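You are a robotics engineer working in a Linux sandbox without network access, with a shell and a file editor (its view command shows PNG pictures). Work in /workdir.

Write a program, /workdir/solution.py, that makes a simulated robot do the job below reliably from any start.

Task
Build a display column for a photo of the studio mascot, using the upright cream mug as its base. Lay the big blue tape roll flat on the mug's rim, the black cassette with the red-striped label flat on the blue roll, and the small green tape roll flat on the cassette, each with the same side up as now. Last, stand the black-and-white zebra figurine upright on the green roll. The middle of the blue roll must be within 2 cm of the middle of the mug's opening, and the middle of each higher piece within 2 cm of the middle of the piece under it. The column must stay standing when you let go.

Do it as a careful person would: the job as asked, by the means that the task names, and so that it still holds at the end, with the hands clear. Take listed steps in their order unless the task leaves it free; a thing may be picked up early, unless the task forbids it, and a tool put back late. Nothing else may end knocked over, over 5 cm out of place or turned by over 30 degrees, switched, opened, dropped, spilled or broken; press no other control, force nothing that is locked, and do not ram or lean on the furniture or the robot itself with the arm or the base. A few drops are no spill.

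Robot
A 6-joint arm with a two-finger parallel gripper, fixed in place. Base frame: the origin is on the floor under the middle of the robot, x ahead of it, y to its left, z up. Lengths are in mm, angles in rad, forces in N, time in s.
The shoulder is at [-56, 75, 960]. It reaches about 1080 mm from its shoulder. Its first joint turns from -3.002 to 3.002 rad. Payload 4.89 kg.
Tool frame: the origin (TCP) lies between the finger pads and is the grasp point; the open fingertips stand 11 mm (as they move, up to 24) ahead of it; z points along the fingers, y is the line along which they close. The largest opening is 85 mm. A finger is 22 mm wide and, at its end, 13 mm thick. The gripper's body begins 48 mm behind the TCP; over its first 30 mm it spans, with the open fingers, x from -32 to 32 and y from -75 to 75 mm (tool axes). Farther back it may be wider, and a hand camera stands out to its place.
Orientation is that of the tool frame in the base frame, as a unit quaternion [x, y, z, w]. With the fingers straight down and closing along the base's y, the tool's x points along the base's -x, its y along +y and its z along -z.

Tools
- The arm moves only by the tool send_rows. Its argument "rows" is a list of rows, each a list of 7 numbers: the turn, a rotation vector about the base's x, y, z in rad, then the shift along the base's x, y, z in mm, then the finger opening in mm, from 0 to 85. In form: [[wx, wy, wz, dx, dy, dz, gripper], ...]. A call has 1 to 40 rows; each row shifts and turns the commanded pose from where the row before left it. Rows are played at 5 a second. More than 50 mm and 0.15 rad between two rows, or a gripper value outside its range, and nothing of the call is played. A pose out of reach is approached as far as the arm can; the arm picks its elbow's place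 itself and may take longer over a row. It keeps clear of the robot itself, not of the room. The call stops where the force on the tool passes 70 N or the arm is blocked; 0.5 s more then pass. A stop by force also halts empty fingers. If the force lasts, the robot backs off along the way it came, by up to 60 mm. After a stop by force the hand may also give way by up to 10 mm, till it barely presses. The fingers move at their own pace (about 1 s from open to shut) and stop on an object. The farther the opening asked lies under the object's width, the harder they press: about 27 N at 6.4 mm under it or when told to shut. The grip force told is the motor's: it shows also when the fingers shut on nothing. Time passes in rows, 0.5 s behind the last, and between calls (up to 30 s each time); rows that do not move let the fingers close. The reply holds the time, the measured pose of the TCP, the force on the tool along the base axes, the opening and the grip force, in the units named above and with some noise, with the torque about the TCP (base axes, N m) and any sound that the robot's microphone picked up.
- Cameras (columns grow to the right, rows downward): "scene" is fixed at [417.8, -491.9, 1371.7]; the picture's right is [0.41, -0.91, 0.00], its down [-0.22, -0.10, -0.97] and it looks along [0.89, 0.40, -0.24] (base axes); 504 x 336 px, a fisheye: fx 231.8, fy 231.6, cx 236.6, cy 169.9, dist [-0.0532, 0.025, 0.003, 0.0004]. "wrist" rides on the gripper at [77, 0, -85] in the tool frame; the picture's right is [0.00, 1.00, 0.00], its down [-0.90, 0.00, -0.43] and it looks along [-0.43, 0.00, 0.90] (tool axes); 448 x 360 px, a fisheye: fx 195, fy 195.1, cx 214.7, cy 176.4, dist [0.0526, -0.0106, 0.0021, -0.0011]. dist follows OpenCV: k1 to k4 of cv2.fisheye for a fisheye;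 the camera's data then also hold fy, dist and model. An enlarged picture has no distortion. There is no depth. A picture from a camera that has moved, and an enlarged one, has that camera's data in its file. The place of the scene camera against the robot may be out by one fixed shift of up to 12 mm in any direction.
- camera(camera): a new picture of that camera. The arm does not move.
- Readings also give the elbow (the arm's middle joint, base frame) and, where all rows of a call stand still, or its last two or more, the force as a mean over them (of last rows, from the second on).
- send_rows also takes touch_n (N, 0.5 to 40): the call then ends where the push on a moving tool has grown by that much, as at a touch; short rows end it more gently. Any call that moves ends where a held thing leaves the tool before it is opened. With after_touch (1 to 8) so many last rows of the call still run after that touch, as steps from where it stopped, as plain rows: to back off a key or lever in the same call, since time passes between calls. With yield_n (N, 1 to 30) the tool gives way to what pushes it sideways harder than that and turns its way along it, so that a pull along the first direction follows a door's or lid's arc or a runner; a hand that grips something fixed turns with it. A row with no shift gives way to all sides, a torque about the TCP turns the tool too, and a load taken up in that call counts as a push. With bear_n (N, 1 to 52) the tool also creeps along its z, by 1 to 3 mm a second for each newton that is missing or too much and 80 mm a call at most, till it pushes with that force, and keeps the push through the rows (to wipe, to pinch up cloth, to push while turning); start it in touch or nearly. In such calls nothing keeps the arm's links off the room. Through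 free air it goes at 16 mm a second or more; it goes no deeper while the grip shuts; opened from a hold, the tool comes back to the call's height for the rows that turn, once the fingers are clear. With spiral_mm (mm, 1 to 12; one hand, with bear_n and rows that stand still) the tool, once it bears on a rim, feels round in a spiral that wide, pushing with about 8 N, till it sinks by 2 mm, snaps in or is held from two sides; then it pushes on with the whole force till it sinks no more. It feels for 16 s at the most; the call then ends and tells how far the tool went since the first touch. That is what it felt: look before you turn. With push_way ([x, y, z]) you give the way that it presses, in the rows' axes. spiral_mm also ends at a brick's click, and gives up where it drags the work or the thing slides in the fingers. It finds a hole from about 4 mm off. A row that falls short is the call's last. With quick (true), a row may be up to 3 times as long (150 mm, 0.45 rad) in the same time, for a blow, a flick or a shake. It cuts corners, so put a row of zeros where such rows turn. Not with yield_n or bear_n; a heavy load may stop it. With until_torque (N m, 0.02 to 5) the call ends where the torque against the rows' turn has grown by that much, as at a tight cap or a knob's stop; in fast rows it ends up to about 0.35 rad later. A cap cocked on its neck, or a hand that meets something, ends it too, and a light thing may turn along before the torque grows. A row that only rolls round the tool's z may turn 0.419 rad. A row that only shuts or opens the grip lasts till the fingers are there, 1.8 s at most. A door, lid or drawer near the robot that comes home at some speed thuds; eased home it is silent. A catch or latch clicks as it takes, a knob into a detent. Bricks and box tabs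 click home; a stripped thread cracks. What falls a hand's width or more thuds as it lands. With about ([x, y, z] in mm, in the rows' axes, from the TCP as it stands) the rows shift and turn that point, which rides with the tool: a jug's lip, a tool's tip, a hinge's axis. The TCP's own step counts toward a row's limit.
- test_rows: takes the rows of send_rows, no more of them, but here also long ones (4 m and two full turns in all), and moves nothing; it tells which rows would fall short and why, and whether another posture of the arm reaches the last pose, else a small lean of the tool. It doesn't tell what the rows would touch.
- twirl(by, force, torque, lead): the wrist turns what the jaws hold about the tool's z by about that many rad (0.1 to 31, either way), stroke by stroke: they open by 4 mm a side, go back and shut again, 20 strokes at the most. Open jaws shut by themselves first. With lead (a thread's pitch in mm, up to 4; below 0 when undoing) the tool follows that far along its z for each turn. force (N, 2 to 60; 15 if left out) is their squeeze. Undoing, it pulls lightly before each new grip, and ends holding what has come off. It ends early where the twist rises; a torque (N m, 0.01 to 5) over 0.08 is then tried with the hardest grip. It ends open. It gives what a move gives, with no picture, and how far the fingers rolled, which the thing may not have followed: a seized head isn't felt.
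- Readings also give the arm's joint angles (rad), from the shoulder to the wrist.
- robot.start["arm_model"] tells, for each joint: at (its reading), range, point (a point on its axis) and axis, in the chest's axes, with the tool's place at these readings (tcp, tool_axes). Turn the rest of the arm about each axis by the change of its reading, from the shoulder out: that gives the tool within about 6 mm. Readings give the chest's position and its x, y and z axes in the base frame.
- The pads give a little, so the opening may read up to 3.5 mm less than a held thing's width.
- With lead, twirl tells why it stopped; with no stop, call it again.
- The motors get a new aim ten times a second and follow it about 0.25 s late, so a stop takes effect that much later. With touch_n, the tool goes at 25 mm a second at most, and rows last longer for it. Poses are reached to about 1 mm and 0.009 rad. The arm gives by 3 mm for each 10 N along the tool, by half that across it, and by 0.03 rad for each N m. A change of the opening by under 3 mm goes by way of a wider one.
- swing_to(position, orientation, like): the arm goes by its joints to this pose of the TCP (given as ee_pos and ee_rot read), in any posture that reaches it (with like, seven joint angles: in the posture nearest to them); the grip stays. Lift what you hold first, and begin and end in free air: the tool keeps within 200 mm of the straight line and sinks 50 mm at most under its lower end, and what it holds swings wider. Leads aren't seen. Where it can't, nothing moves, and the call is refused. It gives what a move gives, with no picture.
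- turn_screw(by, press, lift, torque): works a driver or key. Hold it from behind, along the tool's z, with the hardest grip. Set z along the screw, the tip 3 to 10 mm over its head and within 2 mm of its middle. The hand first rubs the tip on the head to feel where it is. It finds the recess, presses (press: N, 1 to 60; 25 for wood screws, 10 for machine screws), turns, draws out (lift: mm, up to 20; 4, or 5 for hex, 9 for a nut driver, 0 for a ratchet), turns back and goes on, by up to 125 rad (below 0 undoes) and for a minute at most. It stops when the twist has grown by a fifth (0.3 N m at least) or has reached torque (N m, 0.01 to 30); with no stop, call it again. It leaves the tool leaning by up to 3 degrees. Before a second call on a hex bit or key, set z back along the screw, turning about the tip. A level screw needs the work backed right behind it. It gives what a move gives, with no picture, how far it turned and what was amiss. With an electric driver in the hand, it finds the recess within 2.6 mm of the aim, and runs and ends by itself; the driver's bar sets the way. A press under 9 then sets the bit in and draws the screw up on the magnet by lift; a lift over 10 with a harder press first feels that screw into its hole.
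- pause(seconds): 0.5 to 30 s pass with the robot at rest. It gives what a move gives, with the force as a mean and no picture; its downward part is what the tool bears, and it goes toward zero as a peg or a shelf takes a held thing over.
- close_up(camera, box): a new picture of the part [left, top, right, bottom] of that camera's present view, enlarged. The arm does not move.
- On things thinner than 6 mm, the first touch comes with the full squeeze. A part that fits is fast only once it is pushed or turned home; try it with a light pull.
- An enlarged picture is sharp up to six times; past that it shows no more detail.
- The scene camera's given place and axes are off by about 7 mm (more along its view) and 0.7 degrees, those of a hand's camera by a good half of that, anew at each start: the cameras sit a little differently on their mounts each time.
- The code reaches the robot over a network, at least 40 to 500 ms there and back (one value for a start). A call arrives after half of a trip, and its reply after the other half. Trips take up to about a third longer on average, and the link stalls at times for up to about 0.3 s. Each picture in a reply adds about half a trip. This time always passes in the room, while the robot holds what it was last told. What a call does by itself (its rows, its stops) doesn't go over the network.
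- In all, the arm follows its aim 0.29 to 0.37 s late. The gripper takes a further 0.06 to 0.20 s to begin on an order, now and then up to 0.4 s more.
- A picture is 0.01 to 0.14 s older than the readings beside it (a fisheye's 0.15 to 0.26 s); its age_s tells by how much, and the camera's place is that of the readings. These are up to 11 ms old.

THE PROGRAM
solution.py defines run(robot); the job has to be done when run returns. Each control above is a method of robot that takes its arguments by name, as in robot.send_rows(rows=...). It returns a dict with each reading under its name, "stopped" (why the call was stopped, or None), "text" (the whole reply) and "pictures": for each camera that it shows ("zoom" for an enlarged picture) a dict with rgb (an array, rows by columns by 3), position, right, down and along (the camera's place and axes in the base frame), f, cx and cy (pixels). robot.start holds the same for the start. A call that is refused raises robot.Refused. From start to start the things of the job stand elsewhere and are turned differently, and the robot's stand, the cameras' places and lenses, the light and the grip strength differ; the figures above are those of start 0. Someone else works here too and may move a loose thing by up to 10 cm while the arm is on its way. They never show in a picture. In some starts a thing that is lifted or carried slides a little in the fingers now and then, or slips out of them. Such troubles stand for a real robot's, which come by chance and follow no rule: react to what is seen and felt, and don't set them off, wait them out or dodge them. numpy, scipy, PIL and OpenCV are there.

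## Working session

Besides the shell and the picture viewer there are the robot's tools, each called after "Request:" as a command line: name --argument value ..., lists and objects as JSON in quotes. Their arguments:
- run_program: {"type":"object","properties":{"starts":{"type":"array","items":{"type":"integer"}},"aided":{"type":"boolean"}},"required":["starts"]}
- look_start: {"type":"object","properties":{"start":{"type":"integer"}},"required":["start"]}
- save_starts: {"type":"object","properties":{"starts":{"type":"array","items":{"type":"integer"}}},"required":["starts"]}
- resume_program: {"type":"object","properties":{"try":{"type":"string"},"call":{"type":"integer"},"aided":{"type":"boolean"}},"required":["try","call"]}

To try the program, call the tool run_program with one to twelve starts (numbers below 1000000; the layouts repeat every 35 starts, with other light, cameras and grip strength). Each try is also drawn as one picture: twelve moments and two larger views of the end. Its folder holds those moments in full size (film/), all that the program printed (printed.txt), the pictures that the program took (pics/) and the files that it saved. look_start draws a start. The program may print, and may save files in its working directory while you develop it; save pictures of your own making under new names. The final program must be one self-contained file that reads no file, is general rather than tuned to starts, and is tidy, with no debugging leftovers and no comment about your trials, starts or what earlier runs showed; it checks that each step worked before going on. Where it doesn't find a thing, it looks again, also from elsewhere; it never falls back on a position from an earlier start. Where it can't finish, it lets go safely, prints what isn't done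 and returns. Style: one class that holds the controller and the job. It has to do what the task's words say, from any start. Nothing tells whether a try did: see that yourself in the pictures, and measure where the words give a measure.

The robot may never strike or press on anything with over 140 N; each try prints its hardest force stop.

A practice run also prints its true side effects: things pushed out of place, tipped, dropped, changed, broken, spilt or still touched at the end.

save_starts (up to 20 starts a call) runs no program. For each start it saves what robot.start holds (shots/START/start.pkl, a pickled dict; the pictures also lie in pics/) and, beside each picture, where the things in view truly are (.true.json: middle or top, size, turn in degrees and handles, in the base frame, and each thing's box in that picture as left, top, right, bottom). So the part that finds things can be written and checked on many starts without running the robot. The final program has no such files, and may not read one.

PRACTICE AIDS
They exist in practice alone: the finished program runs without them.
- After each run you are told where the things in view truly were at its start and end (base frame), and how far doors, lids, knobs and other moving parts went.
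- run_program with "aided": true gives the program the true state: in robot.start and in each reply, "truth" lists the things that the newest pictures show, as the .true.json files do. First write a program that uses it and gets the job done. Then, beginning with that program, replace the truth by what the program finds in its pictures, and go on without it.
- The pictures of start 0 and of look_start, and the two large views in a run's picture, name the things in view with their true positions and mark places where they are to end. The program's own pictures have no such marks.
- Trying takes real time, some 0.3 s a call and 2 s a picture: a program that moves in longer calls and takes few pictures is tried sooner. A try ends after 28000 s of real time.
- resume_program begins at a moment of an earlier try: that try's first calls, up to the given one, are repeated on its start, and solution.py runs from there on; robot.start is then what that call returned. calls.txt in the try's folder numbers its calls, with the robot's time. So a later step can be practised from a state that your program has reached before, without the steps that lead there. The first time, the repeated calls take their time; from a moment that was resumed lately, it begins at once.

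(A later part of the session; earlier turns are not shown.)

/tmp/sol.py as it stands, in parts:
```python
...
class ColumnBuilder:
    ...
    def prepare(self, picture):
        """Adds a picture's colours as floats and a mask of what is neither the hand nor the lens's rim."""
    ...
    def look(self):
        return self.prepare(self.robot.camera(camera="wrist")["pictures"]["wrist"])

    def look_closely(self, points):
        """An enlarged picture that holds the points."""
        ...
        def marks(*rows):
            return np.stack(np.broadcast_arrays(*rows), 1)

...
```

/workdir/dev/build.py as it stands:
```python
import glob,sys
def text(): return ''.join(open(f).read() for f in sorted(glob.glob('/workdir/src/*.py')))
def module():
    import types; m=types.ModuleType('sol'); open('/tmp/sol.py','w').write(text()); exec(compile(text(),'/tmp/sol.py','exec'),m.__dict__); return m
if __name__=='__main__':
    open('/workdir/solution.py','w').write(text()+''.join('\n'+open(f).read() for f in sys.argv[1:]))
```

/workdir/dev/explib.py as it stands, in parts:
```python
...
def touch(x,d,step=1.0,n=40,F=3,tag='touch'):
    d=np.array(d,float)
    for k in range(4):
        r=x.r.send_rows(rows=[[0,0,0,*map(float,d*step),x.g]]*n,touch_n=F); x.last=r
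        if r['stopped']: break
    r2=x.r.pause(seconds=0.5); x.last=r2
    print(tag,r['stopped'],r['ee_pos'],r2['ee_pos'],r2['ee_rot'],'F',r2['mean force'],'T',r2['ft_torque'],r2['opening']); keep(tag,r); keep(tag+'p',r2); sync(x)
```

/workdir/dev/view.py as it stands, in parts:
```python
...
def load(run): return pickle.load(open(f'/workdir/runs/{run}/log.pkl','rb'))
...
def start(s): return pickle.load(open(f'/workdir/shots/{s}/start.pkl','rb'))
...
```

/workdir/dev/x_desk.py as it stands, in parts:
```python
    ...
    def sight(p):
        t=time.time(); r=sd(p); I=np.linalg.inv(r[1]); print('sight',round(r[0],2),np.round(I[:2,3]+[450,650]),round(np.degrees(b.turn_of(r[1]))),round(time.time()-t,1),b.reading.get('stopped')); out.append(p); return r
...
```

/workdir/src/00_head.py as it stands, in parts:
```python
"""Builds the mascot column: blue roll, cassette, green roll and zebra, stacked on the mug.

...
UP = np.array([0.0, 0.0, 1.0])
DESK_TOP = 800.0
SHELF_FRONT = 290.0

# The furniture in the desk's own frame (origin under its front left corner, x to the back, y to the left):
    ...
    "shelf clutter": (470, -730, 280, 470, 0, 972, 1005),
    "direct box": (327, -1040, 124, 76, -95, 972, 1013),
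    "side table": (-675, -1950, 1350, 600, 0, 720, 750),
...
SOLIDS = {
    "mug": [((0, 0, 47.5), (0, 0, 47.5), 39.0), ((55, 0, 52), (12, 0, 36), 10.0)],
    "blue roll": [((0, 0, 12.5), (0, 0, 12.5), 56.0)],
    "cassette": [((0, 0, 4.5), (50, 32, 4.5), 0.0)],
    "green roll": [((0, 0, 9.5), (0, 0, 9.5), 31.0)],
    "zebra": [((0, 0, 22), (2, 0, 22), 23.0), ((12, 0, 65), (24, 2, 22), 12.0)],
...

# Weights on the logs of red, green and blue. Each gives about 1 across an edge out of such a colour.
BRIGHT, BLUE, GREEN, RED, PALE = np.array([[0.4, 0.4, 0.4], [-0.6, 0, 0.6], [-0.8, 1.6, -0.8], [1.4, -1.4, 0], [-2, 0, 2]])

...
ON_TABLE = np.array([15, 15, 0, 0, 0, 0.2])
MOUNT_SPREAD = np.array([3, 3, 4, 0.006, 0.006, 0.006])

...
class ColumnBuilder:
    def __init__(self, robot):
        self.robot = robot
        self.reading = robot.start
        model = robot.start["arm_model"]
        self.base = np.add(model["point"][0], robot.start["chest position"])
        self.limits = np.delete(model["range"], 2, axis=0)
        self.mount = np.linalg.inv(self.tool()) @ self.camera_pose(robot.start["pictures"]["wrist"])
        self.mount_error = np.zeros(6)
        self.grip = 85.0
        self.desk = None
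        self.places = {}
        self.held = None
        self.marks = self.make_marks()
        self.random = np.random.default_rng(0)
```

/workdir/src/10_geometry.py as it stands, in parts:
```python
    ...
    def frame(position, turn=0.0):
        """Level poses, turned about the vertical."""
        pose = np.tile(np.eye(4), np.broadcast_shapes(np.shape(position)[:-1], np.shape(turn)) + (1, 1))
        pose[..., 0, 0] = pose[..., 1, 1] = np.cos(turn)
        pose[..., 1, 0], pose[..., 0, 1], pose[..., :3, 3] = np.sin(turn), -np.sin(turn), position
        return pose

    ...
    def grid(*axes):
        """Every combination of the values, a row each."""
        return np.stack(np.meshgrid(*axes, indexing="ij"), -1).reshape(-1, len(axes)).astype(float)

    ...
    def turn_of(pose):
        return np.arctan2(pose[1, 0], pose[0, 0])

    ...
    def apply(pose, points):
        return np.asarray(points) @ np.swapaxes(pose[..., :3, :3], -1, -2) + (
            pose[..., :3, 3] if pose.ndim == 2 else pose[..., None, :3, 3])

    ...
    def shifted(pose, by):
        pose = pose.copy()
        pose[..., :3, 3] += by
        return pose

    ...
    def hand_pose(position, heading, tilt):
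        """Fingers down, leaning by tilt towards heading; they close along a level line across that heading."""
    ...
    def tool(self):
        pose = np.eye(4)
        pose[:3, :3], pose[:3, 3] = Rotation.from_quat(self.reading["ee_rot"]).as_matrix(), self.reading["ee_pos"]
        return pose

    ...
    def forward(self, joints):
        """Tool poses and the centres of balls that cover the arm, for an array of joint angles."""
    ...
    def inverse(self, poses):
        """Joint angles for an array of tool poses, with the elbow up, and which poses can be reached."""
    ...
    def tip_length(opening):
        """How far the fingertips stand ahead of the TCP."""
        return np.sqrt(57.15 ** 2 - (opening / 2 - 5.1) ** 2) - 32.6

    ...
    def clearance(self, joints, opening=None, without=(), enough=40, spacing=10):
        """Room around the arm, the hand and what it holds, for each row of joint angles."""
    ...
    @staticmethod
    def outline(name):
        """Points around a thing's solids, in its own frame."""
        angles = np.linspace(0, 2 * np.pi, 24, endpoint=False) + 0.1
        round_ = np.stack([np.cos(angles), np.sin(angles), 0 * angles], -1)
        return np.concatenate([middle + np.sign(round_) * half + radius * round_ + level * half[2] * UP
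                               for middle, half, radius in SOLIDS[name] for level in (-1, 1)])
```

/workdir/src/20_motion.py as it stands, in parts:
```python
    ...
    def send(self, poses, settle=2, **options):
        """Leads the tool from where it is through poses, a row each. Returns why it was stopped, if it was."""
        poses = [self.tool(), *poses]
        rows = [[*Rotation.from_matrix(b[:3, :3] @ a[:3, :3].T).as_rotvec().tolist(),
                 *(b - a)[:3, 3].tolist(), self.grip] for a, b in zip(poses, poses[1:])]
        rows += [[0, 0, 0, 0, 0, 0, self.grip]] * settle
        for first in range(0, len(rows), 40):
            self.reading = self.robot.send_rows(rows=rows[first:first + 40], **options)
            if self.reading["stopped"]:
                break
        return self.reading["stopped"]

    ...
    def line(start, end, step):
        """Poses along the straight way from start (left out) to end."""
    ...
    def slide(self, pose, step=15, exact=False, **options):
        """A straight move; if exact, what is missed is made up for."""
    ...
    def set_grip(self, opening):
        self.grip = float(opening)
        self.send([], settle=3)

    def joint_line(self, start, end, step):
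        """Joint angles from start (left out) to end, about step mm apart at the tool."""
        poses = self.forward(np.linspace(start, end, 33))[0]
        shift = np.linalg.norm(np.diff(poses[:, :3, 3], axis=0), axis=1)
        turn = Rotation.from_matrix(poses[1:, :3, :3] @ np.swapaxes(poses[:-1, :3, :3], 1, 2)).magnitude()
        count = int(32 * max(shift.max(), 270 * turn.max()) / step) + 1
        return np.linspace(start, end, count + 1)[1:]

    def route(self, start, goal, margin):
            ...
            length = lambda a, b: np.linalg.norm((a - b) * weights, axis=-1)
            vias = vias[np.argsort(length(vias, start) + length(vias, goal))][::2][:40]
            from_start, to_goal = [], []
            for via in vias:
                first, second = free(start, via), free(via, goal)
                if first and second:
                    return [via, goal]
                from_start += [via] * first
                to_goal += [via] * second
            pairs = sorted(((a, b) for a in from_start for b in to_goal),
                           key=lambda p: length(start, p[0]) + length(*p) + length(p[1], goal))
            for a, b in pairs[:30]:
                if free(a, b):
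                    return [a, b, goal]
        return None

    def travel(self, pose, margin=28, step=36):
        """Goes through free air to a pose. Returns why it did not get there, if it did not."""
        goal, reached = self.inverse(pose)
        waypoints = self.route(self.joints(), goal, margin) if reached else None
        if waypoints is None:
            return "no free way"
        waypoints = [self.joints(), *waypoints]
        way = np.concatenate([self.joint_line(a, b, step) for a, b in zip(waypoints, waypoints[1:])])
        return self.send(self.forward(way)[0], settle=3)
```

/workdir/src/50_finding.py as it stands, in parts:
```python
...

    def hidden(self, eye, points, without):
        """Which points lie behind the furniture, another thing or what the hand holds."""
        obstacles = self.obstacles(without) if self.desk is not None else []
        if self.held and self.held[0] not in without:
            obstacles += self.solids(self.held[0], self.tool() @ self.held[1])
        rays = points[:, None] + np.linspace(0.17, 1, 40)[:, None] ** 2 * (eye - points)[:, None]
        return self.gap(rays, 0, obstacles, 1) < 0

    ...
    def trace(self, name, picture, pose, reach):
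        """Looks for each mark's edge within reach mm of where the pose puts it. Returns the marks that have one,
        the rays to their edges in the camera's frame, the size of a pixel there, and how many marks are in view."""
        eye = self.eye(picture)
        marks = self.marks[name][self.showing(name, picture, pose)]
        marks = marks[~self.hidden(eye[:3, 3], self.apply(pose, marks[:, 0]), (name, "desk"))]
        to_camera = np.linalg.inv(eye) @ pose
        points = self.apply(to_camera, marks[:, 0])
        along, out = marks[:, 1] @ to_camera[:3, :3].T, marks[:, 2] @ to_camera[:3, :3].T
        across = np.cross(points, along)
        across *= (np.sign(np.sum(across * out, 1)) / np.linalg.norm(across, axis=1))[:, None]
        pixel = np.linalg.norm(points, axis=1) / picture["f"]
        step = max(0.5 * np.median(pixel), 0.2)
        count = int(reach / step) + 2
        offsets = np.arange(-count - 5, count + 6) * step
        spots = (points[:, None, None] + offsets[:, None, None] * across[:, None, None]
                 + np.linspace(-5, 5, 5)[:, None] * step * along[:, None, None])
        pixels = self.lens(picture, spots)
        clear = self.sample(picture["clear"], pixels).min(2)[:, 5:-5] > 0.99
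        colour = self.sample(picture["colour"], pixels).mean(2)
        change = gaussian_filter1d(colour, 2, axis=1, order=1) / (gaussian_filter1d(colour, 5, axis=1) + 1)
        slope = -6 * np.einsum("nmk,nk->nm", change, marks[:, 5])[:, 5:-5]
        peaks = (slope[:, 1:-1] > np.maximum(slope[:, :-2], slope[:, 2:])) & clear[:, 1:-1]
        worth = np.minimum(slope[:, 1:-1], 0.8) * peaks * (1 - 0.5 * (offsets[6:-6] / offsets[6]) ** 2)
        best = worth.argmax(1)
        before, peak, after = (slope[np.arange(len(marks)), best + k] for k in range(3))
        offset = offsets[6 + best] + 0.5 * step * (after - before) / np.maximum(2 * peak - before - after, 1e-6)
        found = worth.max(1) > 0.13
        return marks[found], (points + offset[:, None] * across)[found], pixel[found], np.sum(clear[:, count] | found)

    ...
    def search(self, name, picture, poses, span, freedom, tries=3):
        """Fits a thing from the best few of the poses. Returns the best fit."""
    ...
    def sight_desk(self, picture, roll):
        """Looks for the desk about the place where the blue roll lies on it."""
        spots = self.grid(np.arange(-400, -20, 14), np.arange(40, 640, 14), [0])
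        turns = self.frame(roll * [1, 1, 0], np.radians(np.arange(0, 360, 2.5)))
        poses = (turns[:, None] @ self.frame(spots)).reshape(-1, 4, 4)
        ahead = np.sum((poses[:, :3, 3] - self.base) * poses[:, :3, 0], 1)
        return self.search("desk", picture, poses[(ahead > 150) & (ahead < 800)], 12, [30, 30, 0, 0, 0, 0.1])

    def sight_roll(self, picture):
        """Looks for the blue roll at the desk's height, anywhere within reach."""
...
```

```bash
cd /workdir && python3 - <<'E'
import pickle,numpy as np
print(np.round(pickle.load(open('shots/0/start.pkl','rb'))['arm_model']['range'],2).tolist())
s=open('/workdir/src/00_head.py').read()
s=s.replace('''
# Weights on the logs''','''HEIGHT = {"mug": 95, "blue roll": 25, "cassette": 9, "green roll": 19, "zebra": 87}
ORDER = list(HEIGHT)

# For each piece: the opening to come with, the width between the pads, the opening to let go with.
GRIPS = {"blue roll": (44, 19, 36), "cassette": (85, 64, 80), "green roll": (85, 62, 80), "zebra": (70, 40, 62)}
LAMP = (235, 425, 1244)

# Weights on the logs''')
s=s.replace('''MOUNT_SPREAD =''','''IN_HAND = np.array([6, 6, 6, 0.1, 0.1, 0.1])
MOUNT_SPREAD =''')
open('/workdir/src/00_head.py','w').write(s)
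s=open('/workdir/src/20_motion.py').read()
s=s.replace('''            if self.reading["stopped"]:
                break
''','''            if self.held and self.reading["opening"] < 0.4 * GRIPS[self.held[0]][1]:
                name, offset = self.held
                self.held, self.lost_at = None, self.tool() @ offset
                raise InterruptedError(f"the {name} slipped out of the fingers")
            if self.reading["stopped"]:
                break
''')
s=s.replace('''        return self.send(self.forward(way)[0], settle=3)
''','''        return self.send(self.forward(way)[0], settle=3)

    def rank(self, ways, costs, opening=None, without=(), least=6):
        """Sorts ways (rows of tool poses) by their cost, the room along them and the arm's travel to them.
        Returns the numbers and the costs of those that can be reached with the least room."""
        joints, reached = self.inverse(ways)
        numbers = np.flatnonzero(reached.all(1))
        room = np.full(len(ways), 35.0)
        for k in reversed(range(ways.shape[1])):
            if len(numbers):
                room[numbers] = np.minimum(room[numbers], self.clearance(joints[numbers, k], opening, without, 35, 14))
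                numbers = numbers[room[numbers] >= least]
        first = joints[numbers, 0]
        costs = (costs[numbers] + 20 / room[numbers] + 0.12 * np.linalg.norm(first - self.joints(), axis=1)
                 + 0.15 * np.maximum(np.abs(first[:, 5]) - 1.6, 0) + np.maximum(0.6 - first[:, 2], 0))
        return numbers[costs.argsort()], np.sort(costs)

    def go_to_any(self, poses):
        """Goes to the first of the poses to which there is a way, and returns its number."""
        for number, pose in enumerate(poses[:8]):
            stopped = self.travel(pose)
            if not stopped:
                return number
            if stopped != NO_WAY:
                raise InterruptedError(f"the arm was stopped on its way: {stopped}")
        return None
''').replace('return "no free way"','return NO_WAY')
open('/workdir/src/20_motion.py','w').write(s)
s=open('/workdir/src/00_head.py').read()
s=s.replace("SHELF_FRONT = 290.0\n",'NO_WAY = "no free way"\n').replace("        self.held = None\n","        self.held = None\n        self.lost_at = None\n")
open('/workdir/src/00_head.py','w').write(s)
E
cat > src/55_looking.py <<'E'

    # ---- Looking

    def glare(self, target, eyes):
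        """How strongly the lamp shines back from a level face at the target into each eye, from 0 to 1."""
        mirrored = (target - self.apply(self.desk, LAMP)) * [1, 1, -1]
        rays = eyes - target
        angle = np.arccos(rays @ mirrored / np.linalg.norm(rays, axis=-1) / np.linalg.norm(mirrored))
        return np.clip(1.5 - angle / 0.35, 0, 1)

    def view(self, name, points, distances, earlier, slants=(0, 0.2, 0.4)):
        """Takes the camera to where it sees the points well, and otherwise than from the earlier tool poses.
        A slant is the angle between the fingers and the line of sight. What the hand holds stays level."""
        target = points.mean(0)
        if self.held:
            headings, slants, distances = self.grid(np.arange(24) * np.pi / 12, (-0.25, -0.1), distances).T
            poses = self.frame(0 * UP, headings) @ np.linalg.inv(self.held[1])
        else:
            headings, tilts, slants, distances = self.grid(np.arange(18) * np.pi / 9, (0, 0.3, 0.6), slants, distances).T
            poses = self.hand_pose(0 * UP, headings, tilts)
        rays = np.cos(slants)[:, None] * poses[:, :3, 2] - np.sin(slants)[:, None] * poses[:, :3, 0]
        eyes = target - distances[:, None] * rays
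        poses[:, :3, 3] = eyes - poses[:, :3, :3] @ self.mount[:3, 3]
        steep = 0.9 if name == "zebra" else 0.1
        costs = np.abs(np.arccos(-rays[:, 2]) - steep) + 1.5 * self.glare(target, eyes) + distances / 400
        for pose in earlier:
            costs += 1.5 * np.maximum(poses[:, :3, 1] @ pose[:3, 1], 0) ** 2
        numbers, costs = self.rank(poses[:, None], costs, least=14)
        some = points[::len(points) // 12 + 1]
        costs = costs[:60] + [3 * self.hidden(eye, some, (name, "desk"), False).mean() for eye in eyes[numbers[:60]]]
        arrived = self.go_to_any(poses[numbers[costs.argsort()]]) is not None
        earlier.append(self.tool())
        return arrived

    def around(self, pose, reach, step, turns):
        """Level poses on a square grid about a pose."""
        steps = np.arange(-(reach // step), reach // step + 1) * step
        x, y, turn = self.grid(steps, steps, turns).T
        return self.frame(pose[:3, 3] + np.stack([x, y, 0 * x], -1), self.turn_of(pose) + turn)

    def turns(self, name, reach=np.pi):
        """The turns at which to look for a thing, up to reach either way."""
        step = {"cassette": 0.13, "zebra": 0.17}.get(name, 9)
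        return np.arange(-(reach // step), reach // step + 1) * step

    def believe(self, name, fit):
        """Takes a fit for the thing's place if it is a good one."""
        pose, share, count = fit
        good = share > 0.55 and count > 0.15 * len(self.marks[name])
        if good:
            self.places[name] = pose
        return good

    def observe(self, name, reach=14):
        """Measures a thing from where the hand is, if it lies within reach of where it is thought to be."""
        pose = self.places[name]
        picture = self.look_closely(self.apply(pose, self.outline(name, reach)))
        near = reach < 30
        poses = self.around(pose, reach, 2 if near else 3.5, self.turns(name, 0.3 if near else np.pi))
        self.picture = picture
        return self.believe(name, self.search(name, picture, poses, 2 if near else 3, ON_TABLE))

    def survey(self, names, areas):
        """Looks for things all over areas of the desk (x and y ranges, height), from one side after another."""
        missing, earlier = list(names), []
        for (xs, ys, height) in areas * 3:
            spots = self.grid(np.arange(*xs, 4), np.arange(*ys, 4), [height])
            for name in missing:
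                self.places.pop(name, None)
            points = self.apply(self.desk, spots[::97])
            if not self.view(missing[0], points, (380, 460), earlier, (0.2, 0.35)):
                continue
            picture = self.look_closely(np.concatenate([points, points + 95 * UP]))
            for name in missing[:]:
                poses = self.desk @ self.frame(spots[:, None], self.turns(name)).reshape(-1, 4, 4)
                if self.believe(name, self.search(name, picture, poses, 3, ON_TABLE, tries=5)):
                    missing.remove(name)
            if not missing:
                return
        raise RuntimeError(f"the {missing[0]} was not found")

    def locate(self, name):
        """Goes where a thing is well seen and measures it; looks farther afield if it has been moved."""
        earlier = []
        for _ in range(4):
            pose = self.places[name]
            self.view(name, self.apply(pose, self.outline(name, levels=(1,))), (170, 210, 260, 340), earlier)
            if self.observe(name):
                return True
            if self.observe(name, 130):
                earlier = []
        return False

    def find_desk(self):
        """Draws the hand back and looks round for the blue roll, then for the desk under it."""
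        picture = self.prepare(self.robot.start["pictures"]["wrist"])
        towards = self.tool()[:3, 3] - self.base
        for aside in (0, 0, 0.5, -0.5, 1, -1, 1.6, -1.6, 0):
            roll, share, count = self.sight_roll(picture)
            if share > 0.45 and count > 25:
                towards, aside = roll[:3, 3] - self.base, aside / 4
            heading = np.clip(np.arctan2(towards[1], towards[0]) + aside, -1.8, 1.8)
            lookout = self.base + [390 * np.cos(heading), 390 * np.sin(heading), 340]
            goal = self.inverse(self.hand_pose(lookout, heading, 0.3))[0]
            self.send(self.forward(self.joint_line(self.joints(), goal, 36))[0], settle=3)
            picture = self.look()
            roll, share, count = self.sight_roll(picture)
            if share > 0.45 and count > 25:
                desk, share, count = self.sight_desk(picture, roll[:3, 3])
                if share > 0.6 and count > 34:
                    self.desk = desk
                    return picture
        raise RuntimeError("the desk with the blue roll was not found")

    def calibrate(self):
        """Finds the camera's true seat from views of the blue roll, near and far and from several sides."""
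        name, pictures, earlier = "blue roll", [], []
        views = [((330, 380), (0, 0.1)), ((150, 180), (0.4, 0.5)), ((300, 350), (0.4, 0.5)), ((170, 210), (0, 0.1))]
        for distances, slants in views * 3:
            before = self.places[name]
            self.view(name, self.apply(before, self.outline(name, levels=(1,))), distances, earlier[-3:], slants)
            earlier.append(self.tool())
            if self.observe(name, 22) and np.linalg.norm(self.places[name] - before) < 22:
                pictures.append(self.picture)
            elif not self.locate(name):
                self.survey([name], [FREE_DESK])
            if len(pictures) >= 4:
                self.mount_error = np.zeros(6)
                self.places[name] = self.fit(name, pictures[-4:], self.places[name], ON_TABLE, 14, calibrate=True)[0]
                fit = self.fit(name, pictures[-4:], self.places[name], ON_TABLE, calibrate=True)
                if fit[1] > 0.8 and self.believe(name, fit):
                    return
                self.mount_error = np.zeros(6)
        raise RuntimeError("the hand camera's seat could not be measured")
E
cat > src/60_handling.py <<'E'

    # ---- Picking up and putting down

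    def grasps(self, name):
        """The ways to hold a piece, as tool poses in its own frame, and their costs."""
        all_round = np.arange(36) * np.pi / 18
        if name == "zebra":
            askew, side, tilt, depth = self.grid(np.radians(np.arange(-40, 41, 5)), (-1, 1), (1.13, 1.25), (16, 12, 8, 5)).T
            poses = self.hand_pose([0, 0, 25], side * np.pi / 2 + askew, tilt)
            ahead = depth - self.tip_length(GRIPS[name][1])
            return self.shifted(poses, ahead[:, None] * poses[:, :3, 2]), 3 * askew ** 2 + 16 / depth
        heading, tilt, wall = {
            "blue roll": self.grid(all_round, (0, 0.12), (-47.3, 47.3)),
            "cassette": self.grid((0, np.pi), np.arange(-0.2, 0.91, 0.1), [0]),
            "green roll": self.grid(all_round, np.arange(0, 0.91, 0.15), [0]),
        }[name].T
        poses = self.hand_pose(0 * UP, heading, tilt)
        lowest = 4 if name == "blue roll" else 1.8
        tips = 10 * np.sin(tilt) * np.array([np.cos(heading), np.sin(heading), 0 * tilt]) + np.outer(
            UP, lowest + 11 * np.abs(np.sin(tilt)))
        poses[:, :3, 3] = tips.T + wall[:, None] * poses[:, :3, 1] - self.tip_length(GRIPS[name][1]) * poses[:, :3, 2]
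        return poses, 1.2 * np.abs(tilt)

    def backed(self, poses, *lengths):
        """For each tool pose, those that lie the lengths back along the fingers."""
        return poses[..., None, :, :] @ self.frame(-np.outer(lengths, UP))

    def plan_grasp(self, name):
        """The grasps that are open as things stand, best first, and their costs."""
        place = self.places[name]
        grasps, costs = self.grasps(name)
        ways = self.backed(place @ grasps, 65, 32, 0)
        ways = np.concatenate([ways, self.shifted(ways[:, ::2], 12 * UP)], 1)
        costs = costs + self.glare(place[:3, 3], (ways[:, 0] @ self.mount)[:, :3, 3])
        numbers, costs = self.rank(ways, costs, GRIPS[name][0], (name, *self.bearers(name)), least=4)
        return grasps[numbers], costs

    def bearers(self, name):
        """What a piece may stand on, and the fingers therefore come close to."""
        return ("direct box", "green roll") if name == "zebra" else ("desk", *self.column[-1:][:name in self.column])

    def pick(self, name):
        """Grips a piece and lifts it clear."""
        opening, width, _ = GRIPS[name]
        self.set_grip(opening)
        for _ in range(4):
            before = self.places[name]
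            grasps = self.plan_grasp(name)[0]
            number = self.go_to_any(self.backed(before @ grasps, 65)[:, 0])
            if number is None:
                raise RuntimeError(f"the {name} is out of the hand's reach")
            if not self.observe(name):
                self.find(name)
            elif np.linalg.norm(self.apply(self.places[name] - before, self.outline(name)), axis=1).max() < 7:
                break
        else:
            raise InterruptedError(f"the {name} could not be measured from close by")
        grasp, entry = self.places[name] @ grasps[number], self.tool()
        self.slide(self.backed(grasp, 38)[0])
        before = self.places[name]
        stopped = self.slide(self.backed(grasp, 4)[0], step=4, touch_n=5)
        if stopped or not self.observe(name) or np.linalg.norm((self.places[name] - before)[:3, 3]) > 4:
            self.slide(entry)
            raise InterruptedError(f"the {name} was not between the fingers")
        self.slide(self.places[name] @ grasps[number], step=3, exact=True)
        self.set_grip((opening + width) / 2 - 2)
        self.set_grip(0)
        if abs(self.reading["opening"] - width) > 8:
            self.set_grip(opening)
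            self.slide(entry)
            raise InterruptedError(f"the fingers did not close on the {name}")
        self.held = name, np.linalg.inv(self.tool()) @ self.places.pop(name)
        lifted = self.shifted(self.tool(), 12 * UP)
        self.send([*self.line(self.tool(), lifted, 4), *self.line(lifted, self.backed(lifted, 20)[0], 8)])
        self.check_hold()

    def check_hold(self):
        """Measures how the piece sits in the fingers now."""
        name, offset = self.held
        pose = self.tool() @ offset
        picture = self.look_closely(self.apply(pose, self.outline(name, 8)))
        self.picture = picture
        fit = self.fit(name, [picture], pose, IN_HAND, 3)
        if fit[1] > 0.6:
            self.held = name, np.linalg.inv(self.tool()) @ fit[0]
        return fit[1] > 0.6

    def seat(self, name, turn):
        """Where a piece belongs on the column, at a turn."""
        under = ORDER[ORDER.index(name) - 1]
        top = self.places[under][:3, 3] + HEIGHT[under] * UP
        return self.frame(top, turn) @ self.frame([-3 * (name == "zebra"), 0, 0])

    def plan_put(self, seats):
        """The numbers of the seats on which the held piece can be set down, best first."""
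        name, offset = self.held
        tools = seats @ np.linalg.inv(offset)
        ways = np.concatenate([self.shifted(tools, 25 * UP)[:, None], self.backed(tools, 60, 30, 0)], 1)
        return self.rank(ways, np.zeros(len(ways)), GRIPS[name][2], ("desk", *self.column), least=4)[0]

    def lower(self, seat):
        """Sets the held piece down on a seat by touch. Returns how far above the seat it met something."""
        self.slide(self.shifted(seat, 12 * UP) @ np.linalg.inv(self.held[1]), step=8)
        self.check_hold()
        pose = seat @ np.linalg.inv(self.held[1])
        if not self.slide(self.shifted(pose, 4 * UP), step=3, exact=True, touch_n=3):
            self.slide(self.shifted(self.tool(), -9 * UP), step=0.6, touch_n=2.5, settle=0)
        return self.tool()[2, 3] - pose[2, 3]

    def let_go(self):
        name, offset = self.held
        self.held, self.places[name] = None, self.tool() @ offset
        self.set_grip(self.reading["opening"] + 5)
        self.set_grip(GRIPS[name][2])
        self.send([*self.line(self.tool(), self.backed(self.tool(), 30)[0], 5), *self.backed(self.tool(), 40, 50, 60)])

    def put(self, name):
        """Sets the held piece on top of the column."""
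        under = self.column[-1]
        turns = np.arange(36) * np.pi / 18
        for _ in range(4):
            self.find(under)
            self.check_hold()
            numbers = self.plan_put(self.seat(name, turns))
            seats = self.seat(name, turns[numbers])
            number = self.go_to_any(self.shifted(seats, 25 * UP) @ np.linalg.inv(self.held[1]))
            if number is None:
                raise RuntimeError(f"there is no room to set the {name} on the {under}")
            self.check_hold()
            miss = self.lower(seats[number])
            self.check_hold()
            if abs(miss) < 3:
                return self.let_go()
            self.slide(self.shifted(self.tool(), 30 * UP))
        raise RuntimeError(f"the {name} did not come to rest on the {under}")
E
cat > src/70_job.py <<'E'

    # ---- The job

    def find(self, name):
        if name not in self.places or not self.locate(name):
            self.survey([name], [BOX_TOP if name == "zebra" else FREE_DESK])

    def stack(self, name):
        for _ in range(4):
            try:
                if name not in self.places:
                    self.find(name)
                self.pick(name)
                self.put(name)
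                self.column.append(name)
                self.places[name] = self.frame(self.places[name][:3, 3] * [1, 1, 0] + self.seat(name, 0)[:3, 3] * UP, self.turn_of(self.places[name]))
                self.locate(name)
                return
            except InterruptedError as trouble:
                print(f"Trying again: {trouble}.")
        raise RuntimeError(f"the {name} could not be stacked")

    def build(self):
        overview = self.find_desk()
        self.survey(ORDER[:4], [FREE_DESK])
        self.calibrate()
        self.desk = self.fit("desk", [overview], self.desk, [30, 30, 0, 0, 0, 0.1], 14)[0]
        for name in ORDER[1:]:
            self.stack(name)


def run(robot):
    ColumnBuilder(robot).build()
E
python3 - <<'E'
s=open('/workdir/src/00_head.py').read()
s=s.replace('''LAMP = (235, 425, 1244)
''','''
# In the desk's frame: the lamp's bulb, and where things may lie (x range, y range, height).
LAMP = (235, 425, 1244)
FREE_DESK = ((10, 480), (-640, -10), DESK_TOP)
BOX_TOP = ((280, 376), (-1110, -970), 1013)
''').replace("        self.held = None\n","        self.column = [\"mug\"]\n        self.held = None\n        self.picture = None\n")
s=s.replace('''"mug": [((0, 0, 47.5), (0, 0, 47.5), 39.0), ((55, 0, 52), (12, 0, 36), 10.0)],''','''"mug": [((0, 0, 47.5), (0, 0, 47.5), 39.0), ((0, 0, 52), (0, 0, 36), 77.0)],''')
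open('/workdir/src/00_head.py','w').write(s)
s=open('/workdir/src/10_geometry.py').read()
s=s.replace('''    def outline(name):
        """Points around a thing's solids, in its own frame."""''','''    def outline(name, margin=0, levels=(-1, 1)):
        """Points around the feet and the tops of a thing's solids, in its own frame."""''')
s=s.replace('''middle + np.sign(round_) * half + radius * round_ + level * half[2] * UP
                               for middle, half, radius in SOLIDS[name] for level in (-1, 1)])''','''middle + np.sign(round_) * half + (radius + margin) * round_ + level * half[2] * UP
                               for middle, half, radius in SOLIDS[name][:1 if name == "mug" else 2] for level in levels])''')
open('/workdir/src/10_geometry.py','w').write(s)
s=open('/workdir/src/50_finding.py').read()
s=s.replace("def hidden(self, eye, points, without):","def hidden(self, eye, points, without, by_held=True):").replace("if self.held and self.held[0] not in without:","if by_held and self.held and self.held[0] not in without:")
s=s.replace('''(name, "desk"))]''','''(name, "desk", *ORDER[:ORDER.index(name) if name in self.column else 0]))]''')
open('/workdir/src/50_finding.py','w').write(s)
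E
cat > dev/x_log.py <<'E'
import pickle,time,traceback
_NAMES={'mug':'mug','masking tape':'blue roll','cassette':'cassette','insulating tape':'green roll','zebra figurine':'zebra'}
def _truepose(t):
    n=_NAMES[t['name']]; a=np.radians(t['yaw']); p=np.array(t['centre'],float); p[2]=t['foot_top_z'][0]
    if n=='mug': p[:2]-=19*np.array([np.cos(a),np.sin(a)])
    if n=='zebra': a+=np.pi; p[:2]-=12.5*np.array([np.cos(a),np.sin(a)])
    return ColumnBuilder.frame(p,a)
class _Spy:
    def __init__(s,r): s._r=r; s.start=r.start; s.Refused=r.Refused; s.truth={}; s.n=0; s.clock=0; s.notes=[]; s.take(r.start)
    def take(s,x):
        T=x.get('truth') or []
        if isinstance(T,dict): T=T.get('things',[])
        for t in T:
            if t['name'] in _NAMES: s.truth[_NAMES[t['name']]]=t
        s.clock=x.get('clock',s.clock)
    def __getattr__(s,k):
        def f(**kw):
            x=getattr(s._r,k)(**kw); s.n+=1; s.take(x)
            if x.get('stopped') and 'as much as was asked' not in x['stopped'] or 'out of reach' in x['text'] or 'thud' in x['text'] or 'sound' in x['text']: _say(s,'!!',k,x['text'][:400].replace('\n',' '))
            return x
        return f
def _say(spy,*a):
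    with open('trace.txt','a') as f: print(spy.n,round(spy.clock),*a,file=f)
def _instrument(robot):
    spy=_Spy(robot); b=ColumnBuilder(spy); recs=[]; r1=lambda x:np.round(x,1).tolist()
    def state(): return dict(reading={k:v for k,v in b.reading.items() if k not in('pictures','truth')},places=dict(b.places),held=b.held,column=list(b.column),desk=b.desk,mount_error=b.mount_error.copy(),grip=b.grip,truth=dict(spy.truth),call=spy.n)
    for m in('look','look_closely'):
        def w(*a,_f=getattr(b,m)):
            p=_f(*a); recs.append(dict(state(),pic={k:v for k,v in p.items() if k not in('colour','clear')},fits=[])); return p
        setattr(b,m,w)
    def fitlog(name,r):
        t=spy.truth.get(name); e=''
        if t and r[0] is not None: e='err %s tilt %s/%s'%(r1((r[0]-_truepose(t))[:3,3]),r1(np.degrees(np.arccos(min(r[0][2,2],1)))),t['tilt'])
        if recs: recs[-1]['fits'].append((name,r))
        _say(spy,'  #%d'%(len(recs)-1),name,round(r[1],2),r[2],e)
    depth=[0]
    for m in('search','fit'):
        def w(name,*a,_f=getattr(b,m),**k):
            depth[0]+=1; r=_f(name,*a,**k); depth[0]-=1
            if not depth[0]: fitlog(name,r)
            return r
        setattr(b,m,w)
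    for m in('pick','put','lower','let_go','calibrate','survey','find_desk','stack','locate','park','set_aside'):
        if not hasattr(b,m): continue
        def w(*a,_f=getattr(b,m),_m=m,**k):
            _say(spy,_m,*[x for x in a if isinstance(x,str)]); r=_f(*a,**k)
            if _m=='calibrate': _say(spy,' mount',r1(b.mount_error*[1,1,1,57,57,57]))
            if _m=='lower': _say(spy,' miss',r1(r),b.reading['wrist_force'],b.reading['opening'])
            if _m=='pick': _say(spy,' held',b.reading['opening'],'tilt',r1(np.degrees(np.arccos(-b.tool()[2,2]))),r1(b.joints()))
            return r
        setattr(b,m,w)
    return spy,b,recs,state
def run(robot):
    spy,b,recs,state=_instrument(robot)
    try: _main(spy,b) if '_main' in globals() else b.build()
    except Exception: _say(spy,traceback.format_exc()); print(traceback.format_exc()[-300:])
    finally: pickle.dump((robot.start,recs),open('log.pkl','wb')); _say(spy,'end cpu',round(time.process_time()))
E
cat > dev/x_main.py <<'E'
def _main(spy,b):
    overview = b.find_desk()
    b.survey(ORDER[:4], [FREE_DESK])
    b.calibrate()
    b.desk = b.fit("desk", [overview], b.desk, [30, 30, 0, 0, 0, 0.1], 14)[0]
    for name in ORDER[1:4]: b.stack(name)
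    b.set_grip(85)
    Z=b.desk@b.frame([328,-1077,1013],np.radians(68)); b.places['zebra']=Z; earlier=[]
    for i in range(5):
        b.view('zebra',b.apply(Z,b.outline('zebra')),(150,190),earlier); b.look_closely(b.apply(Z,b.outline('zebra',3)))
E
cd dev && python3 build.py x_log.py x_main.py
```

```text
[[-2.97, 2.97], [-1.66, 1.95], [0.0, 0.0], [0.03, 2.86], [-1.15, 4.76], [-2.97, 2.97], [-3.05, 3.05]]
```

Request:
run_program --starts '[11]' --aided true

```text
start 11: the program ran to its end; ended at 11 s after 4 calls; force stops 0; side effects: none; picture: runs/009_start11/film.png
truly, at the start (base frame, mm): masking tape middle [696.0, 33.0, 812.0], turned 115.0 degrees; mug middle [587.0, -82.0, 847.0], turned 153.0 degrees; cassette middle [813.0, 140.0, 804.0], turned -135.0 degrees; insulating tape middle [909.0, -27.0, 809.0], turned 43.0 degrees; zebra figurine middle [367.0, -671.0, 1056.0], turned -157.0 degrees
truly, at the end (base frame, mm): masking tape middle [696.0, 33.0, 812.0], turned 115.0 degrees; mug middle [587.0, -82.0, 847.0], turned 153.0 degrees; cassette middle [813.0, 140.0, 804.0], turned -135.0 degrees; insulating tape middle [909.0, -27.0, 809.0], turned 43.0 degrees; zebra figurine middle [367.0, -671.0, 1056.0], turned -157.0 degrees; wooden wedge middle [969.0, -164.0, 1006.0], turned -175.0 degrees; interface link button middle [705.0, -179.0, 836.0], slid to -0.0 (shut 0.0, open 2.0); pocket tuner middle [1016.0, -60.0, 1013.0], turned -104.0 degrees; interface cut button middle [726.0, -201.0, 842.0], slid to -0.0 (shut 0.0, open 2.0); interface 48v button middle [747.0, -223.0, 848.0], slid to -0.0 (shut 0.0, open 2.0); wooden shim middle [728.0, -325.0, 973.0], turned -149.0 degrees; interface mute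 button middle [679.0, -204.0, 836.0], slid to -0.0 (shut 0.0, open 2.0); interface phase button middle [700.0, -226.0, 842.0], slid to -0.0 (shut 0.0, open 2.0); interface pad button middle [721.0, -248.0, 848.0], slid to -0.0 (shut 0.0, open 2.0); jack adapter middle [1035.0, 26.0, 1000.0], turned -105.0 degrees; jack adapter middle [1038.0, 41.0, 1000.0], turned -110.0 degrees
truly, parts that move: interface level dial turns from 0 (shut) to 270 (open) degrees: 130 at the start, 130 to 130 on the way, 130 at the end; piano c 2 key turns from 0 (shut) to 3 (open) degrees: -0 at the start, -0 to -0 on the way, -0 at the end; interface link button slides from 0 (shut) to 2 (open) mm: -0 at the start, -0 to -0 on the way, -0 at the end; interface cut button slides from 0 (shut) to 2 (open) mm: -0 at the start, -0 to -0 on the way, -0 at the end; interface 48v button slides from 0 (shut) to 2 (open) mm: -0 at the start, -0 to -0 on the way, -0 at the end; interface mute button slides from 0 (shut) to 2 (open) mm: -0 at the start, -0 to -0 on the way, -0 at the end; interface phase button slides from 0 (shut) to 2 (open) mm: -0 at the start, -0 to -0 on the way, -0 at the end; interface pad button slides from 0 (shut) to 2 (open) mm: -0 at the start, -0 to -0 on the way, -0 at the end
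  return _methods._mean(a, axis=axis, dtype=dtype,
  ret = ret.dtype.type(ret / rcount)
f.nudge(values[:6]), reach * share) for picture in pictures]
              ~~~~~~~~~~^^^^^^^^^^^^^^^^^^^^^^^^^^^^^^^^^^^^^^^^^^^^^^^^^^^^^^^^^^^^^
  File "solution.py", line 563, in trace
    count = int(reach / step) + 2
            ~~~^^^^^^^^^^^^^^
ValueError: cannot convert float NaN to integer
```

```bash
cd /workdir && cat $(ls -d runs/* | tail -1)/trace.txt
```

```text
0 0 find_desk
0 0   #-1 blue roll 0.76 67 err [-2.2, -3.8, 0.0] tilt 0.0/0
2 4   #0 blue roll 0.7 62 err [-0.8, -5.0, 0.0] tilt 0.0/0
2 4   #0 desk 0.79 50 
2 4 survey
4 11   #1 mug 0.75 60 err [-3.0, -0.3, 0.0] tilt 0.0/0
4 11 Traceback (most recent call last):
  File "solution.py", line 992, in run
    try: _main(spy,b) if '_main' in globals() else b.build()
         ~~~~~^^^^^^^
  File "solution.py", line 998, in _main
    b.survey(ORDER[:4], [FREE_DESK])
    ~~~~~~~~^^^^^^^^^^^^^^^^^^^^^^^^
  File "solution.py", line 983, in w
    _say(spy,_m,*[x for x in a if isinstance(x,str)]); r=_f(*a,**k)
                                                         ~~^^^^^^^^
  File "solution.py", line 710, in survey
    if self.believe(name, self.search(name, picture, poses, 3, ON_TABLE, tries=5)):
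                          ~~~~~~~~~~~^^^^^^^^^^^^^^^^^^^^^^^^^^^^^^^^^^^^^^^^^^^^
  File "solution.py", line 976, in w
    depth[0]+=1; r=_f(name,*a,**k); depth[0]-=1
                   ~~^^^^^^^^^^^^^
  File "solution.py", line 615, in search
    fits.append(self.fit(name, [picture], pose, freedom, reach=1.5 * span))
                ~~~~~~~~^^^^^^^^^^^^^^^^^^^^^^^^^^^^^^^^^^^^^^^^^^^^^^^^^^
  File "solution.py", line 976, in w
    depth[0]+=1; r=_f(name,*a,**k); depth[0]-=1
                   ~~^^^^^^^^^^^^^
  File "solution.py", line 602, in fit
    traces = [self.trace(name, picture, pose @ self.nudge(values[:6]), reach * share) for picture in pictures]
              ~~~~~~~~~~^^^^^^^^^^^^^^^^^^^^^^^^^^^^^^^^^^^^^^^^^^^^^^^^^^^^^^^^^^^^^
  File "solution.py", line 563, in trace
    count = int(reach / step) + 2
            ~~~^^^^^^^^^^^^^^
ValueError: cannot convert float NaN to integer

4 11 end cpu 6
```

```bash
cd /workdir && python3 - <<'E'
s=open('/workdir/src/50_finding.py').read()
s=s.replace('''        to_camera = np.linalg.inv(eye) @ pose
''','''        if not len(marks):
            return marks, np.zeros((0, 3)), np.zeros(0), 0
        to_camera = np.linalg.inv(eye) @ pose
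''')
open('/workdir/src/50_finding.py','w').write(s)
E
cd dev && python3 build.py x_log.py x_main.py
```

```text
(no output)
```

Request:
run_program --starts '[11]' --aided true

```text
start 11: the program ran to its end; ended at 118 s after 41 calls; force stops 0; side effects: masking tape is still touched; picture: runs/010_start11/film.png
truly, at the start (base frame, mm): masking tape middle [696.0, 33.0, 812.0], turned 115.0 degrees; mug middle [587.0, -82.0, 847.0], turned 153.0 degrees; cassette middle [813.0, 140.0, 804.0], turned -135.0 degrees; insulating tape middle [909.0, -27.0, 809.0], turned 43.0 degrees; zebra figurine middle [367.0, -671.0, 1056.0], turned -157.0 degrees
truly, at the end (base frame, mm): masking tape middle [695.0, 34.0, 845.0], turned 115.0 degrees; mug middle [587.0, -82.0, 847.0], turned 153.0 degrees; cassette middle [813.0, 140.0, 804.0], turned -135.0 degrees; insulating tape middle [909.0, -27.0, 809.0], turned 43.0 degrees; zebra figurine middle [367.0, -671.0, 1056.0], turned -157.0 degrees; piano c 2 key middle [632.0, 7.0, 730.0], turned to -0.0 degrees (shut 0.0, open 3.0); piano d 2 key middle [616.0, -11.0, 731.0], turned to -0.0 degrees (shut 0.0, open 3.0); piano e 2 key middle [598.0, -27.0, 730.0], turned to -0.0 degrees (shut 0.0, open 3.0); piano f 2 key middle [582.0, -42.0, 730.0], turned to -0.0 degrees (shut 0.0, open 3.0); piano g 2 key middle [565.0, -59.0, 730.0], turned to -0.0 degrees (shut 0.0, open 3.0); piano a 2 key middle [548.0, -76.0, 730.0], turned to -0.0 degrees (shut 0.0, open 3.0); interface link button middle [705.0, -179.0, 836.0], slid to -0.0 (shut 0.0, open 2.0); piano b 2 key middle [531.0, -93.0, 730.0], turned to -0.0 degrees (shut 0.0, open 3.0); interface cut button middle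 [726.0, -201.0, 842.0], slid to -0.0 (shut 0.0, open 2.0); piano c 3 key middle [516.0, -109.0, 730.0], turned to -0.0 degrees (shut 0.0, open 3.0); interface 48v button middle [747.0, -223.0, 848.0], slid to -0.0 (shut 0.0, open 2.0)
truly, parts that move: interface level dial turns from 0 (shut) to 270 (open) degrees: 130 at the start, 130 to 130 on the way, 130 at the end; piano c 2 key turns from 0 (shut) to 3 (open) degrees: -0 at the start, -0 to -0 on the way, -0 at the end; interface link button slides from 0 (shut) to 2 (open) mm: -0 at the start, -0 to -0 on the way, -0 at the end; interface cut button slides from 0 (shut) to 2 (open) mm: -0 at the start, -0 to -0 on the way, -0 at the end; interface 48v button slides from 0 (shut) to 2 (open) mm: -0 at the start, -0 to -0 on the way, -0 at the end; interface mute button slides from 0 (shut) to 2 (open) mm: -0 at the start, -0 to -0 on the way, -0 at the end; interface phase button slides from 0 (shut) to 2 (open) mm: -0 at the start, -0 to -0 on the way, -0 at the end; interface pad button slides from 0 (shut) to 2 (open) mm: -0 at the start, -0 to -0 on the way, -0 at the end
Trying again: the blue roll slipped out of the fingers.
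aypoints = self.route(self.joints(), goal, margin) if reached else None
                ~~~~~~~~~~^^^^^^^^^^^^^^^^^^^^^^^^^^^^^
  File "solution.py", line 359, in route
    from_start += [via] * first
                  ~~~~~~^~~~~~~
TypeError: can't multiply sequence by non-int of type 'numpy.bool'
```

```bash
cd /workdir && cat $(ls -d runs/* | tail -1)/trace.txt
```

```text
0 0 find_desk
0 0   #-1 blue roll 0.76 67 err [-2.2, -3.8, 0.0] tilt 0.0/0
2 3   #0 blue roll 0.69 61 err [-1.0, -5.2, 0.0] tilt 0.0/0
2 3   #0 desk 0.83 52 
2 3 survey
4 9   #1 mug 0.75 60 err [-3.0, -0.4, 0.0] tilt 0.0/0
4 9   #1 blue roll 1.0 88 err [-2.7, -2.2, 0.0] tilt 0.0/0
4 9   #1 cassette 0.69 9 err [-15.7, -496.7, 0.0] tilt 0.0/0
4 9   #1 green roll 0.88 53 err [-1.9, -1.4, 0.0] tilt 0.0/0
6 34   #2 cassette 0.69 43 err [-2.4, -2.1, 0.0] tilt 0.0/0
6 34 calibrate
8 54   #3 blue roll 1.0 88 err [-2.5, 0.2, 0.0] tilt 0.0/0
10 59   #4 blue roll 1.0 88 err [-1.5, -1.0, 0.0] tilt 0.0/0
12 63   #5 blue roll 0.97 85 err [0.4, -0.9, 0.0] tilt 0.0/0
14 67   #6 blue roll 1.0 88 err [0.4, -0.0, 0.0] tilt 0.0/0
14 67   #6 blue roll 0.97 342 err [-0.8, -0.4, 0.0] tilt 0.0/0
14 67   #6 blue roll 0.98 345 err [-0.8, -0.4, 0.0] tilt 0.0/0
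14 67  mount [-0.5, 0.7, 0.8, 0.0, 0.3, 0.2]
14 67   #6 desk 0.93 51 
14 67 stack blue roll
14 67 pick blue roll
17 74   #7 blue roll 1.0 74 err [-0.8, -0.5, 0.0] tilt 0.0/0
20 78   #8 blue roll 0.98 65 err [-0.8, -0.7, 0.0] tilt 0.0/0
27 92 !! send_rows clock: 92.5 ee_pos: [742.2, 34.4, 859.5] ee_rot: [0.717, -0.697, -0.002, 0.001] wrist_force: [-0.1, -0.4, 0.2] mean force: [-0.22, 0.19, 0.37] ft_torque: [0.01, 0.0, 0.06] opening: 0.0 gripper_force: 33.7 joint angles: [-0.147, 0.599, 0.0, 1.536, 2.131, 1.569, -1.749] elbow: [299.2, -24.8, 1308.2] joints allow a turn about the tool's z of: [4.712, -1.222] chest position: [0.1, -0.1, 960.1] chest a
27 92 survey
29 97   #9 blue roll 1.0 88 err [-0.4, -0.6, 0.0] tilt 0.0/0
29 97 pick blue roll
32 103   #10 blue roll 1.0 75 err [0.0, 0.2, 0.0] tilt 0.0/0
35 108   #11 blue roll 1.0 66 err [-0.6, 0.4, 0.0] tilt 0.0/0
41 117   #12 blue roll 1.0 57 err [-0.6, -0.2, -0.0] tilt 0.4/0
41 117  held 19.2 tilt 0.5 [-0.1, 0.5, 1.7, 2.2, 1.6, -0.1]
41 117 put blue roll
41 117 locate mug
41 117 Traceback (most recent call last):
  File "solution.py", line 994, in run
    try: _main(spy,b) if '_main' in globals() else b.build()
         ~~~~~^^^^^^^
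  File "solution.py", line 1003, in _main
    for name in ORDER[1:4]: b.stack(name)
                            ~~~~~~~^^^^^^
  File "solution.py", line 985, in w
    _say(spy,_m,*[x for x in a if isinstance(x,str)]); r=_f(*a,**k)
                                                         ~~^^^^^^^^
  File "solution.py", line 919, in stack
    self.put(name)
    ~~~~~~~~^^^^^^
  File "solution.py", line 985, in w
    _say(spy,_m,*[x for x in a if isinstance(x,str)]); r=_f(*a,**k)
                                                         ~~^^^^^^^^
  File "solution.py", line 892, in put
    self.find(under)
    ~~~~~~~~~^^^^^^^
  File "solution.py", line 910, in find
    if name not in self.places or not self.locate(name):
                                      ~~~~~~~~~~~^^^^^^
  File "solution.py", line 985, in w
    _say(spy,_m,*[x for x in a if isinstance(x,str)]); r=_f(*a,**k)
                                                         ~~^^^^^^^^
  File "solution.py", line 723, in locate
    self.view(name, self.apply(pose, self.outline(name, levels=(1,))), (170, 210, 260, 340), earlier)
    ~~~~~~~~~^^^^^^^^^^^^^^^^^^^^^^^^^^^^^^^^^^^^^^^^^^^^^^^^^^^^^^^^^^^^^^^^^^^^^^^^^^^^^^^^^^^^^^^^
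  File "solution.py", line 667, in view
    arrived = self.go_to_any(poses[numbers[costs.argsort()]]) is not None
              ~~~~~~~~~~~~~~^^^^^^^^^^^^^^^^^^^^^^^^^^^^^^^^^
  File "solution.py", line 396, in go_to_any
    stopped = self.travel(pose)
  File "solution.py", line 371, in travel
    waypoints = self.route(self.joints(), goal, margin) if reached else None
                ~~~~~~~~~~^^^^^^^^^^^^^^^^^^^^^^^^^^^^^
  File "solution.py", line 359, in route
    from_start += [via] * first
                  ~~~~~~^~~~~~~
TypeError: can't multiply sequence by non-int of type 'numpy.bool'

41 117 end cpu 48
```

```bash
cd /workdir && sed -n 20,30p runs/010_start11/calls.txt | cut -c1-220; python3 - <<'E'
s=open('/workdir/src/20_motion.py').read()
s=s.replace("[via] * first","[via] * int(first)").replace("[via] * second","[via] * int(second)")
open('/workdir/src/20_motion.py','w').write(s)
s=open('/workdir/dev/x_log.py').read()
s=s.replace("x['text'][:400].replace('\\n',' '))","x.get('stopped'),x.get('ee_pos'),x.get('opening'),x.get('wrist_force'),[l[:150] for l in x['text'].split('\\n') if any(w in l for w in('reach','thud','sound','hear'))])")
open('/workdir/dev/x_log.py','w').write(s)
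E
cd dev && python3 build.py x_log.py x_main.py
```

```text
20 78.7 s close_up
21 81.8 s send_rows
22 83.1 s send_rows
23 84.5 s send_rows
24 85.8 s send_rows
25 87.6 s send_rows
26 89.6 s send_rows
27 92.5 s send_rows
28 97.2 s send_rows
29 97.4 s close_up
30 100.0 s send_rows
```

Request:
run_program --starts '[11]' --aided true

```text
start 11: the program ran to its end; ended at 236 s after 79 calls; force stops 0; side effects: none; picture: runs/011_start11/film.png
truly, at the start (base frame, mm): masking tape middle [696.0, 33.0, 812.0], turned 115.0 degrees; mug middle [587.0, -82.0, 847.0], turned 153.0 degrees; cassette middle [813.0, 140.0, 804.0], turned -135.0 degrees; insulating tape middle [909.0, -27.0, 809.0], turned 43.0 degrees; zebra figurine middle [367.0, -671.0, 1056.0], turned -157.0 degrees
truly, at the end (base frame, mm): masking tape middle [603.0, -90.0, 907.0], turned 78.0 degrees; mug middle [587.0, -82.0, 847.0], turned 153.0 degrees; cassette middle [813.0, 140.0, 804.0], turned -135.0 degrees; insulating tape middle [909.0, -27.0, 809.0], turned 43.0 degrees; zebra figurine middle [367.0, -671.0, 1056.0], turned -157.0 degrees; wooden wedge middle [969.0, -164.0, 1006.0], turned -175.0 degrees; pocket tuner middle [1016.0, -60.0, 1013.0], turned -104.0 degrees; jack adapter middle [1035.0, 26.0, 1000.0], turned -105.0 degrees; jack adapter middle [1038.0, 41.0, 1000.0], turned -110.0 degrees; jack adapter middle [1043.0, 65.0, 1000.0], turned -103.0 degrees; wooden shim middle [728.0, -325.0, 973.0], turned -149.0 degrees; interface 48v button middle [747.0, -223.0, 848.0], slid to -0.0 (shut 0.0, open 2.0); concrete block middle [1104.0, -87.0, 1018.0], turned -107.0 degrees; interface cut button middle [726.0, -201.0, 842.0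], slid to -0.0 (shut 0.0, open 2.0); interface link button middle [705.0, -179.0, 836.0], slid to -0.0 (shut 0.0, open 2.0); leather pick pouch middle [780.0, -358.0, 982.0], turned 143.0 degrees
truly, parts that move: interface level dial turns from 0 (shut) to 270 (open) degrees: 130 at the start, 130 to 130 on the way, 130 at the end; piano c 2 key turns from 0 (shut) to 3 (open) degrees: -0 at the start, -0 to -0 on the way, -0 at the end; interface link button slides from 0 (shut) to 2 (open) mm: -0 at the start, -0 to -0 on the way, -0 at the end; interface cut button slides from 0 (shut) to 2 (open) mm: -0 at the start, -0 to -0 on the way, -0 at the end; interface 48v button slides from 0 (shut) to 2 (open) mm: -0 at the start, -0 to -0 on the way, -0 at the end; interface mute button slides from 0 (shut) to 2 (open) mm: -0 at the start, -0 to -0 on the way, -0 at the end; interface phase button slides from 0 (shut) to 2 (open) mm: -0 at the start, -0 to -0 on the way, -0 at the end; interface pad button slides from 0 (shut) to 2 (open) mm: -0 at the start, -0 to -0 on the way, -0 at the end
Trying again: the cassette could not be measured from close by.
on.py", line 985, in w
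    _say(spy,_m,*[x for x in a if isinstance(x,str)]); r=_f(*a,**k)
                                                         ~~^^^^^^^^
  File "solution.py", line 716, in survey
    raise RuntimeError(f"the {missing[0]} was not found")
RuntimeError: the cassette was not found
```

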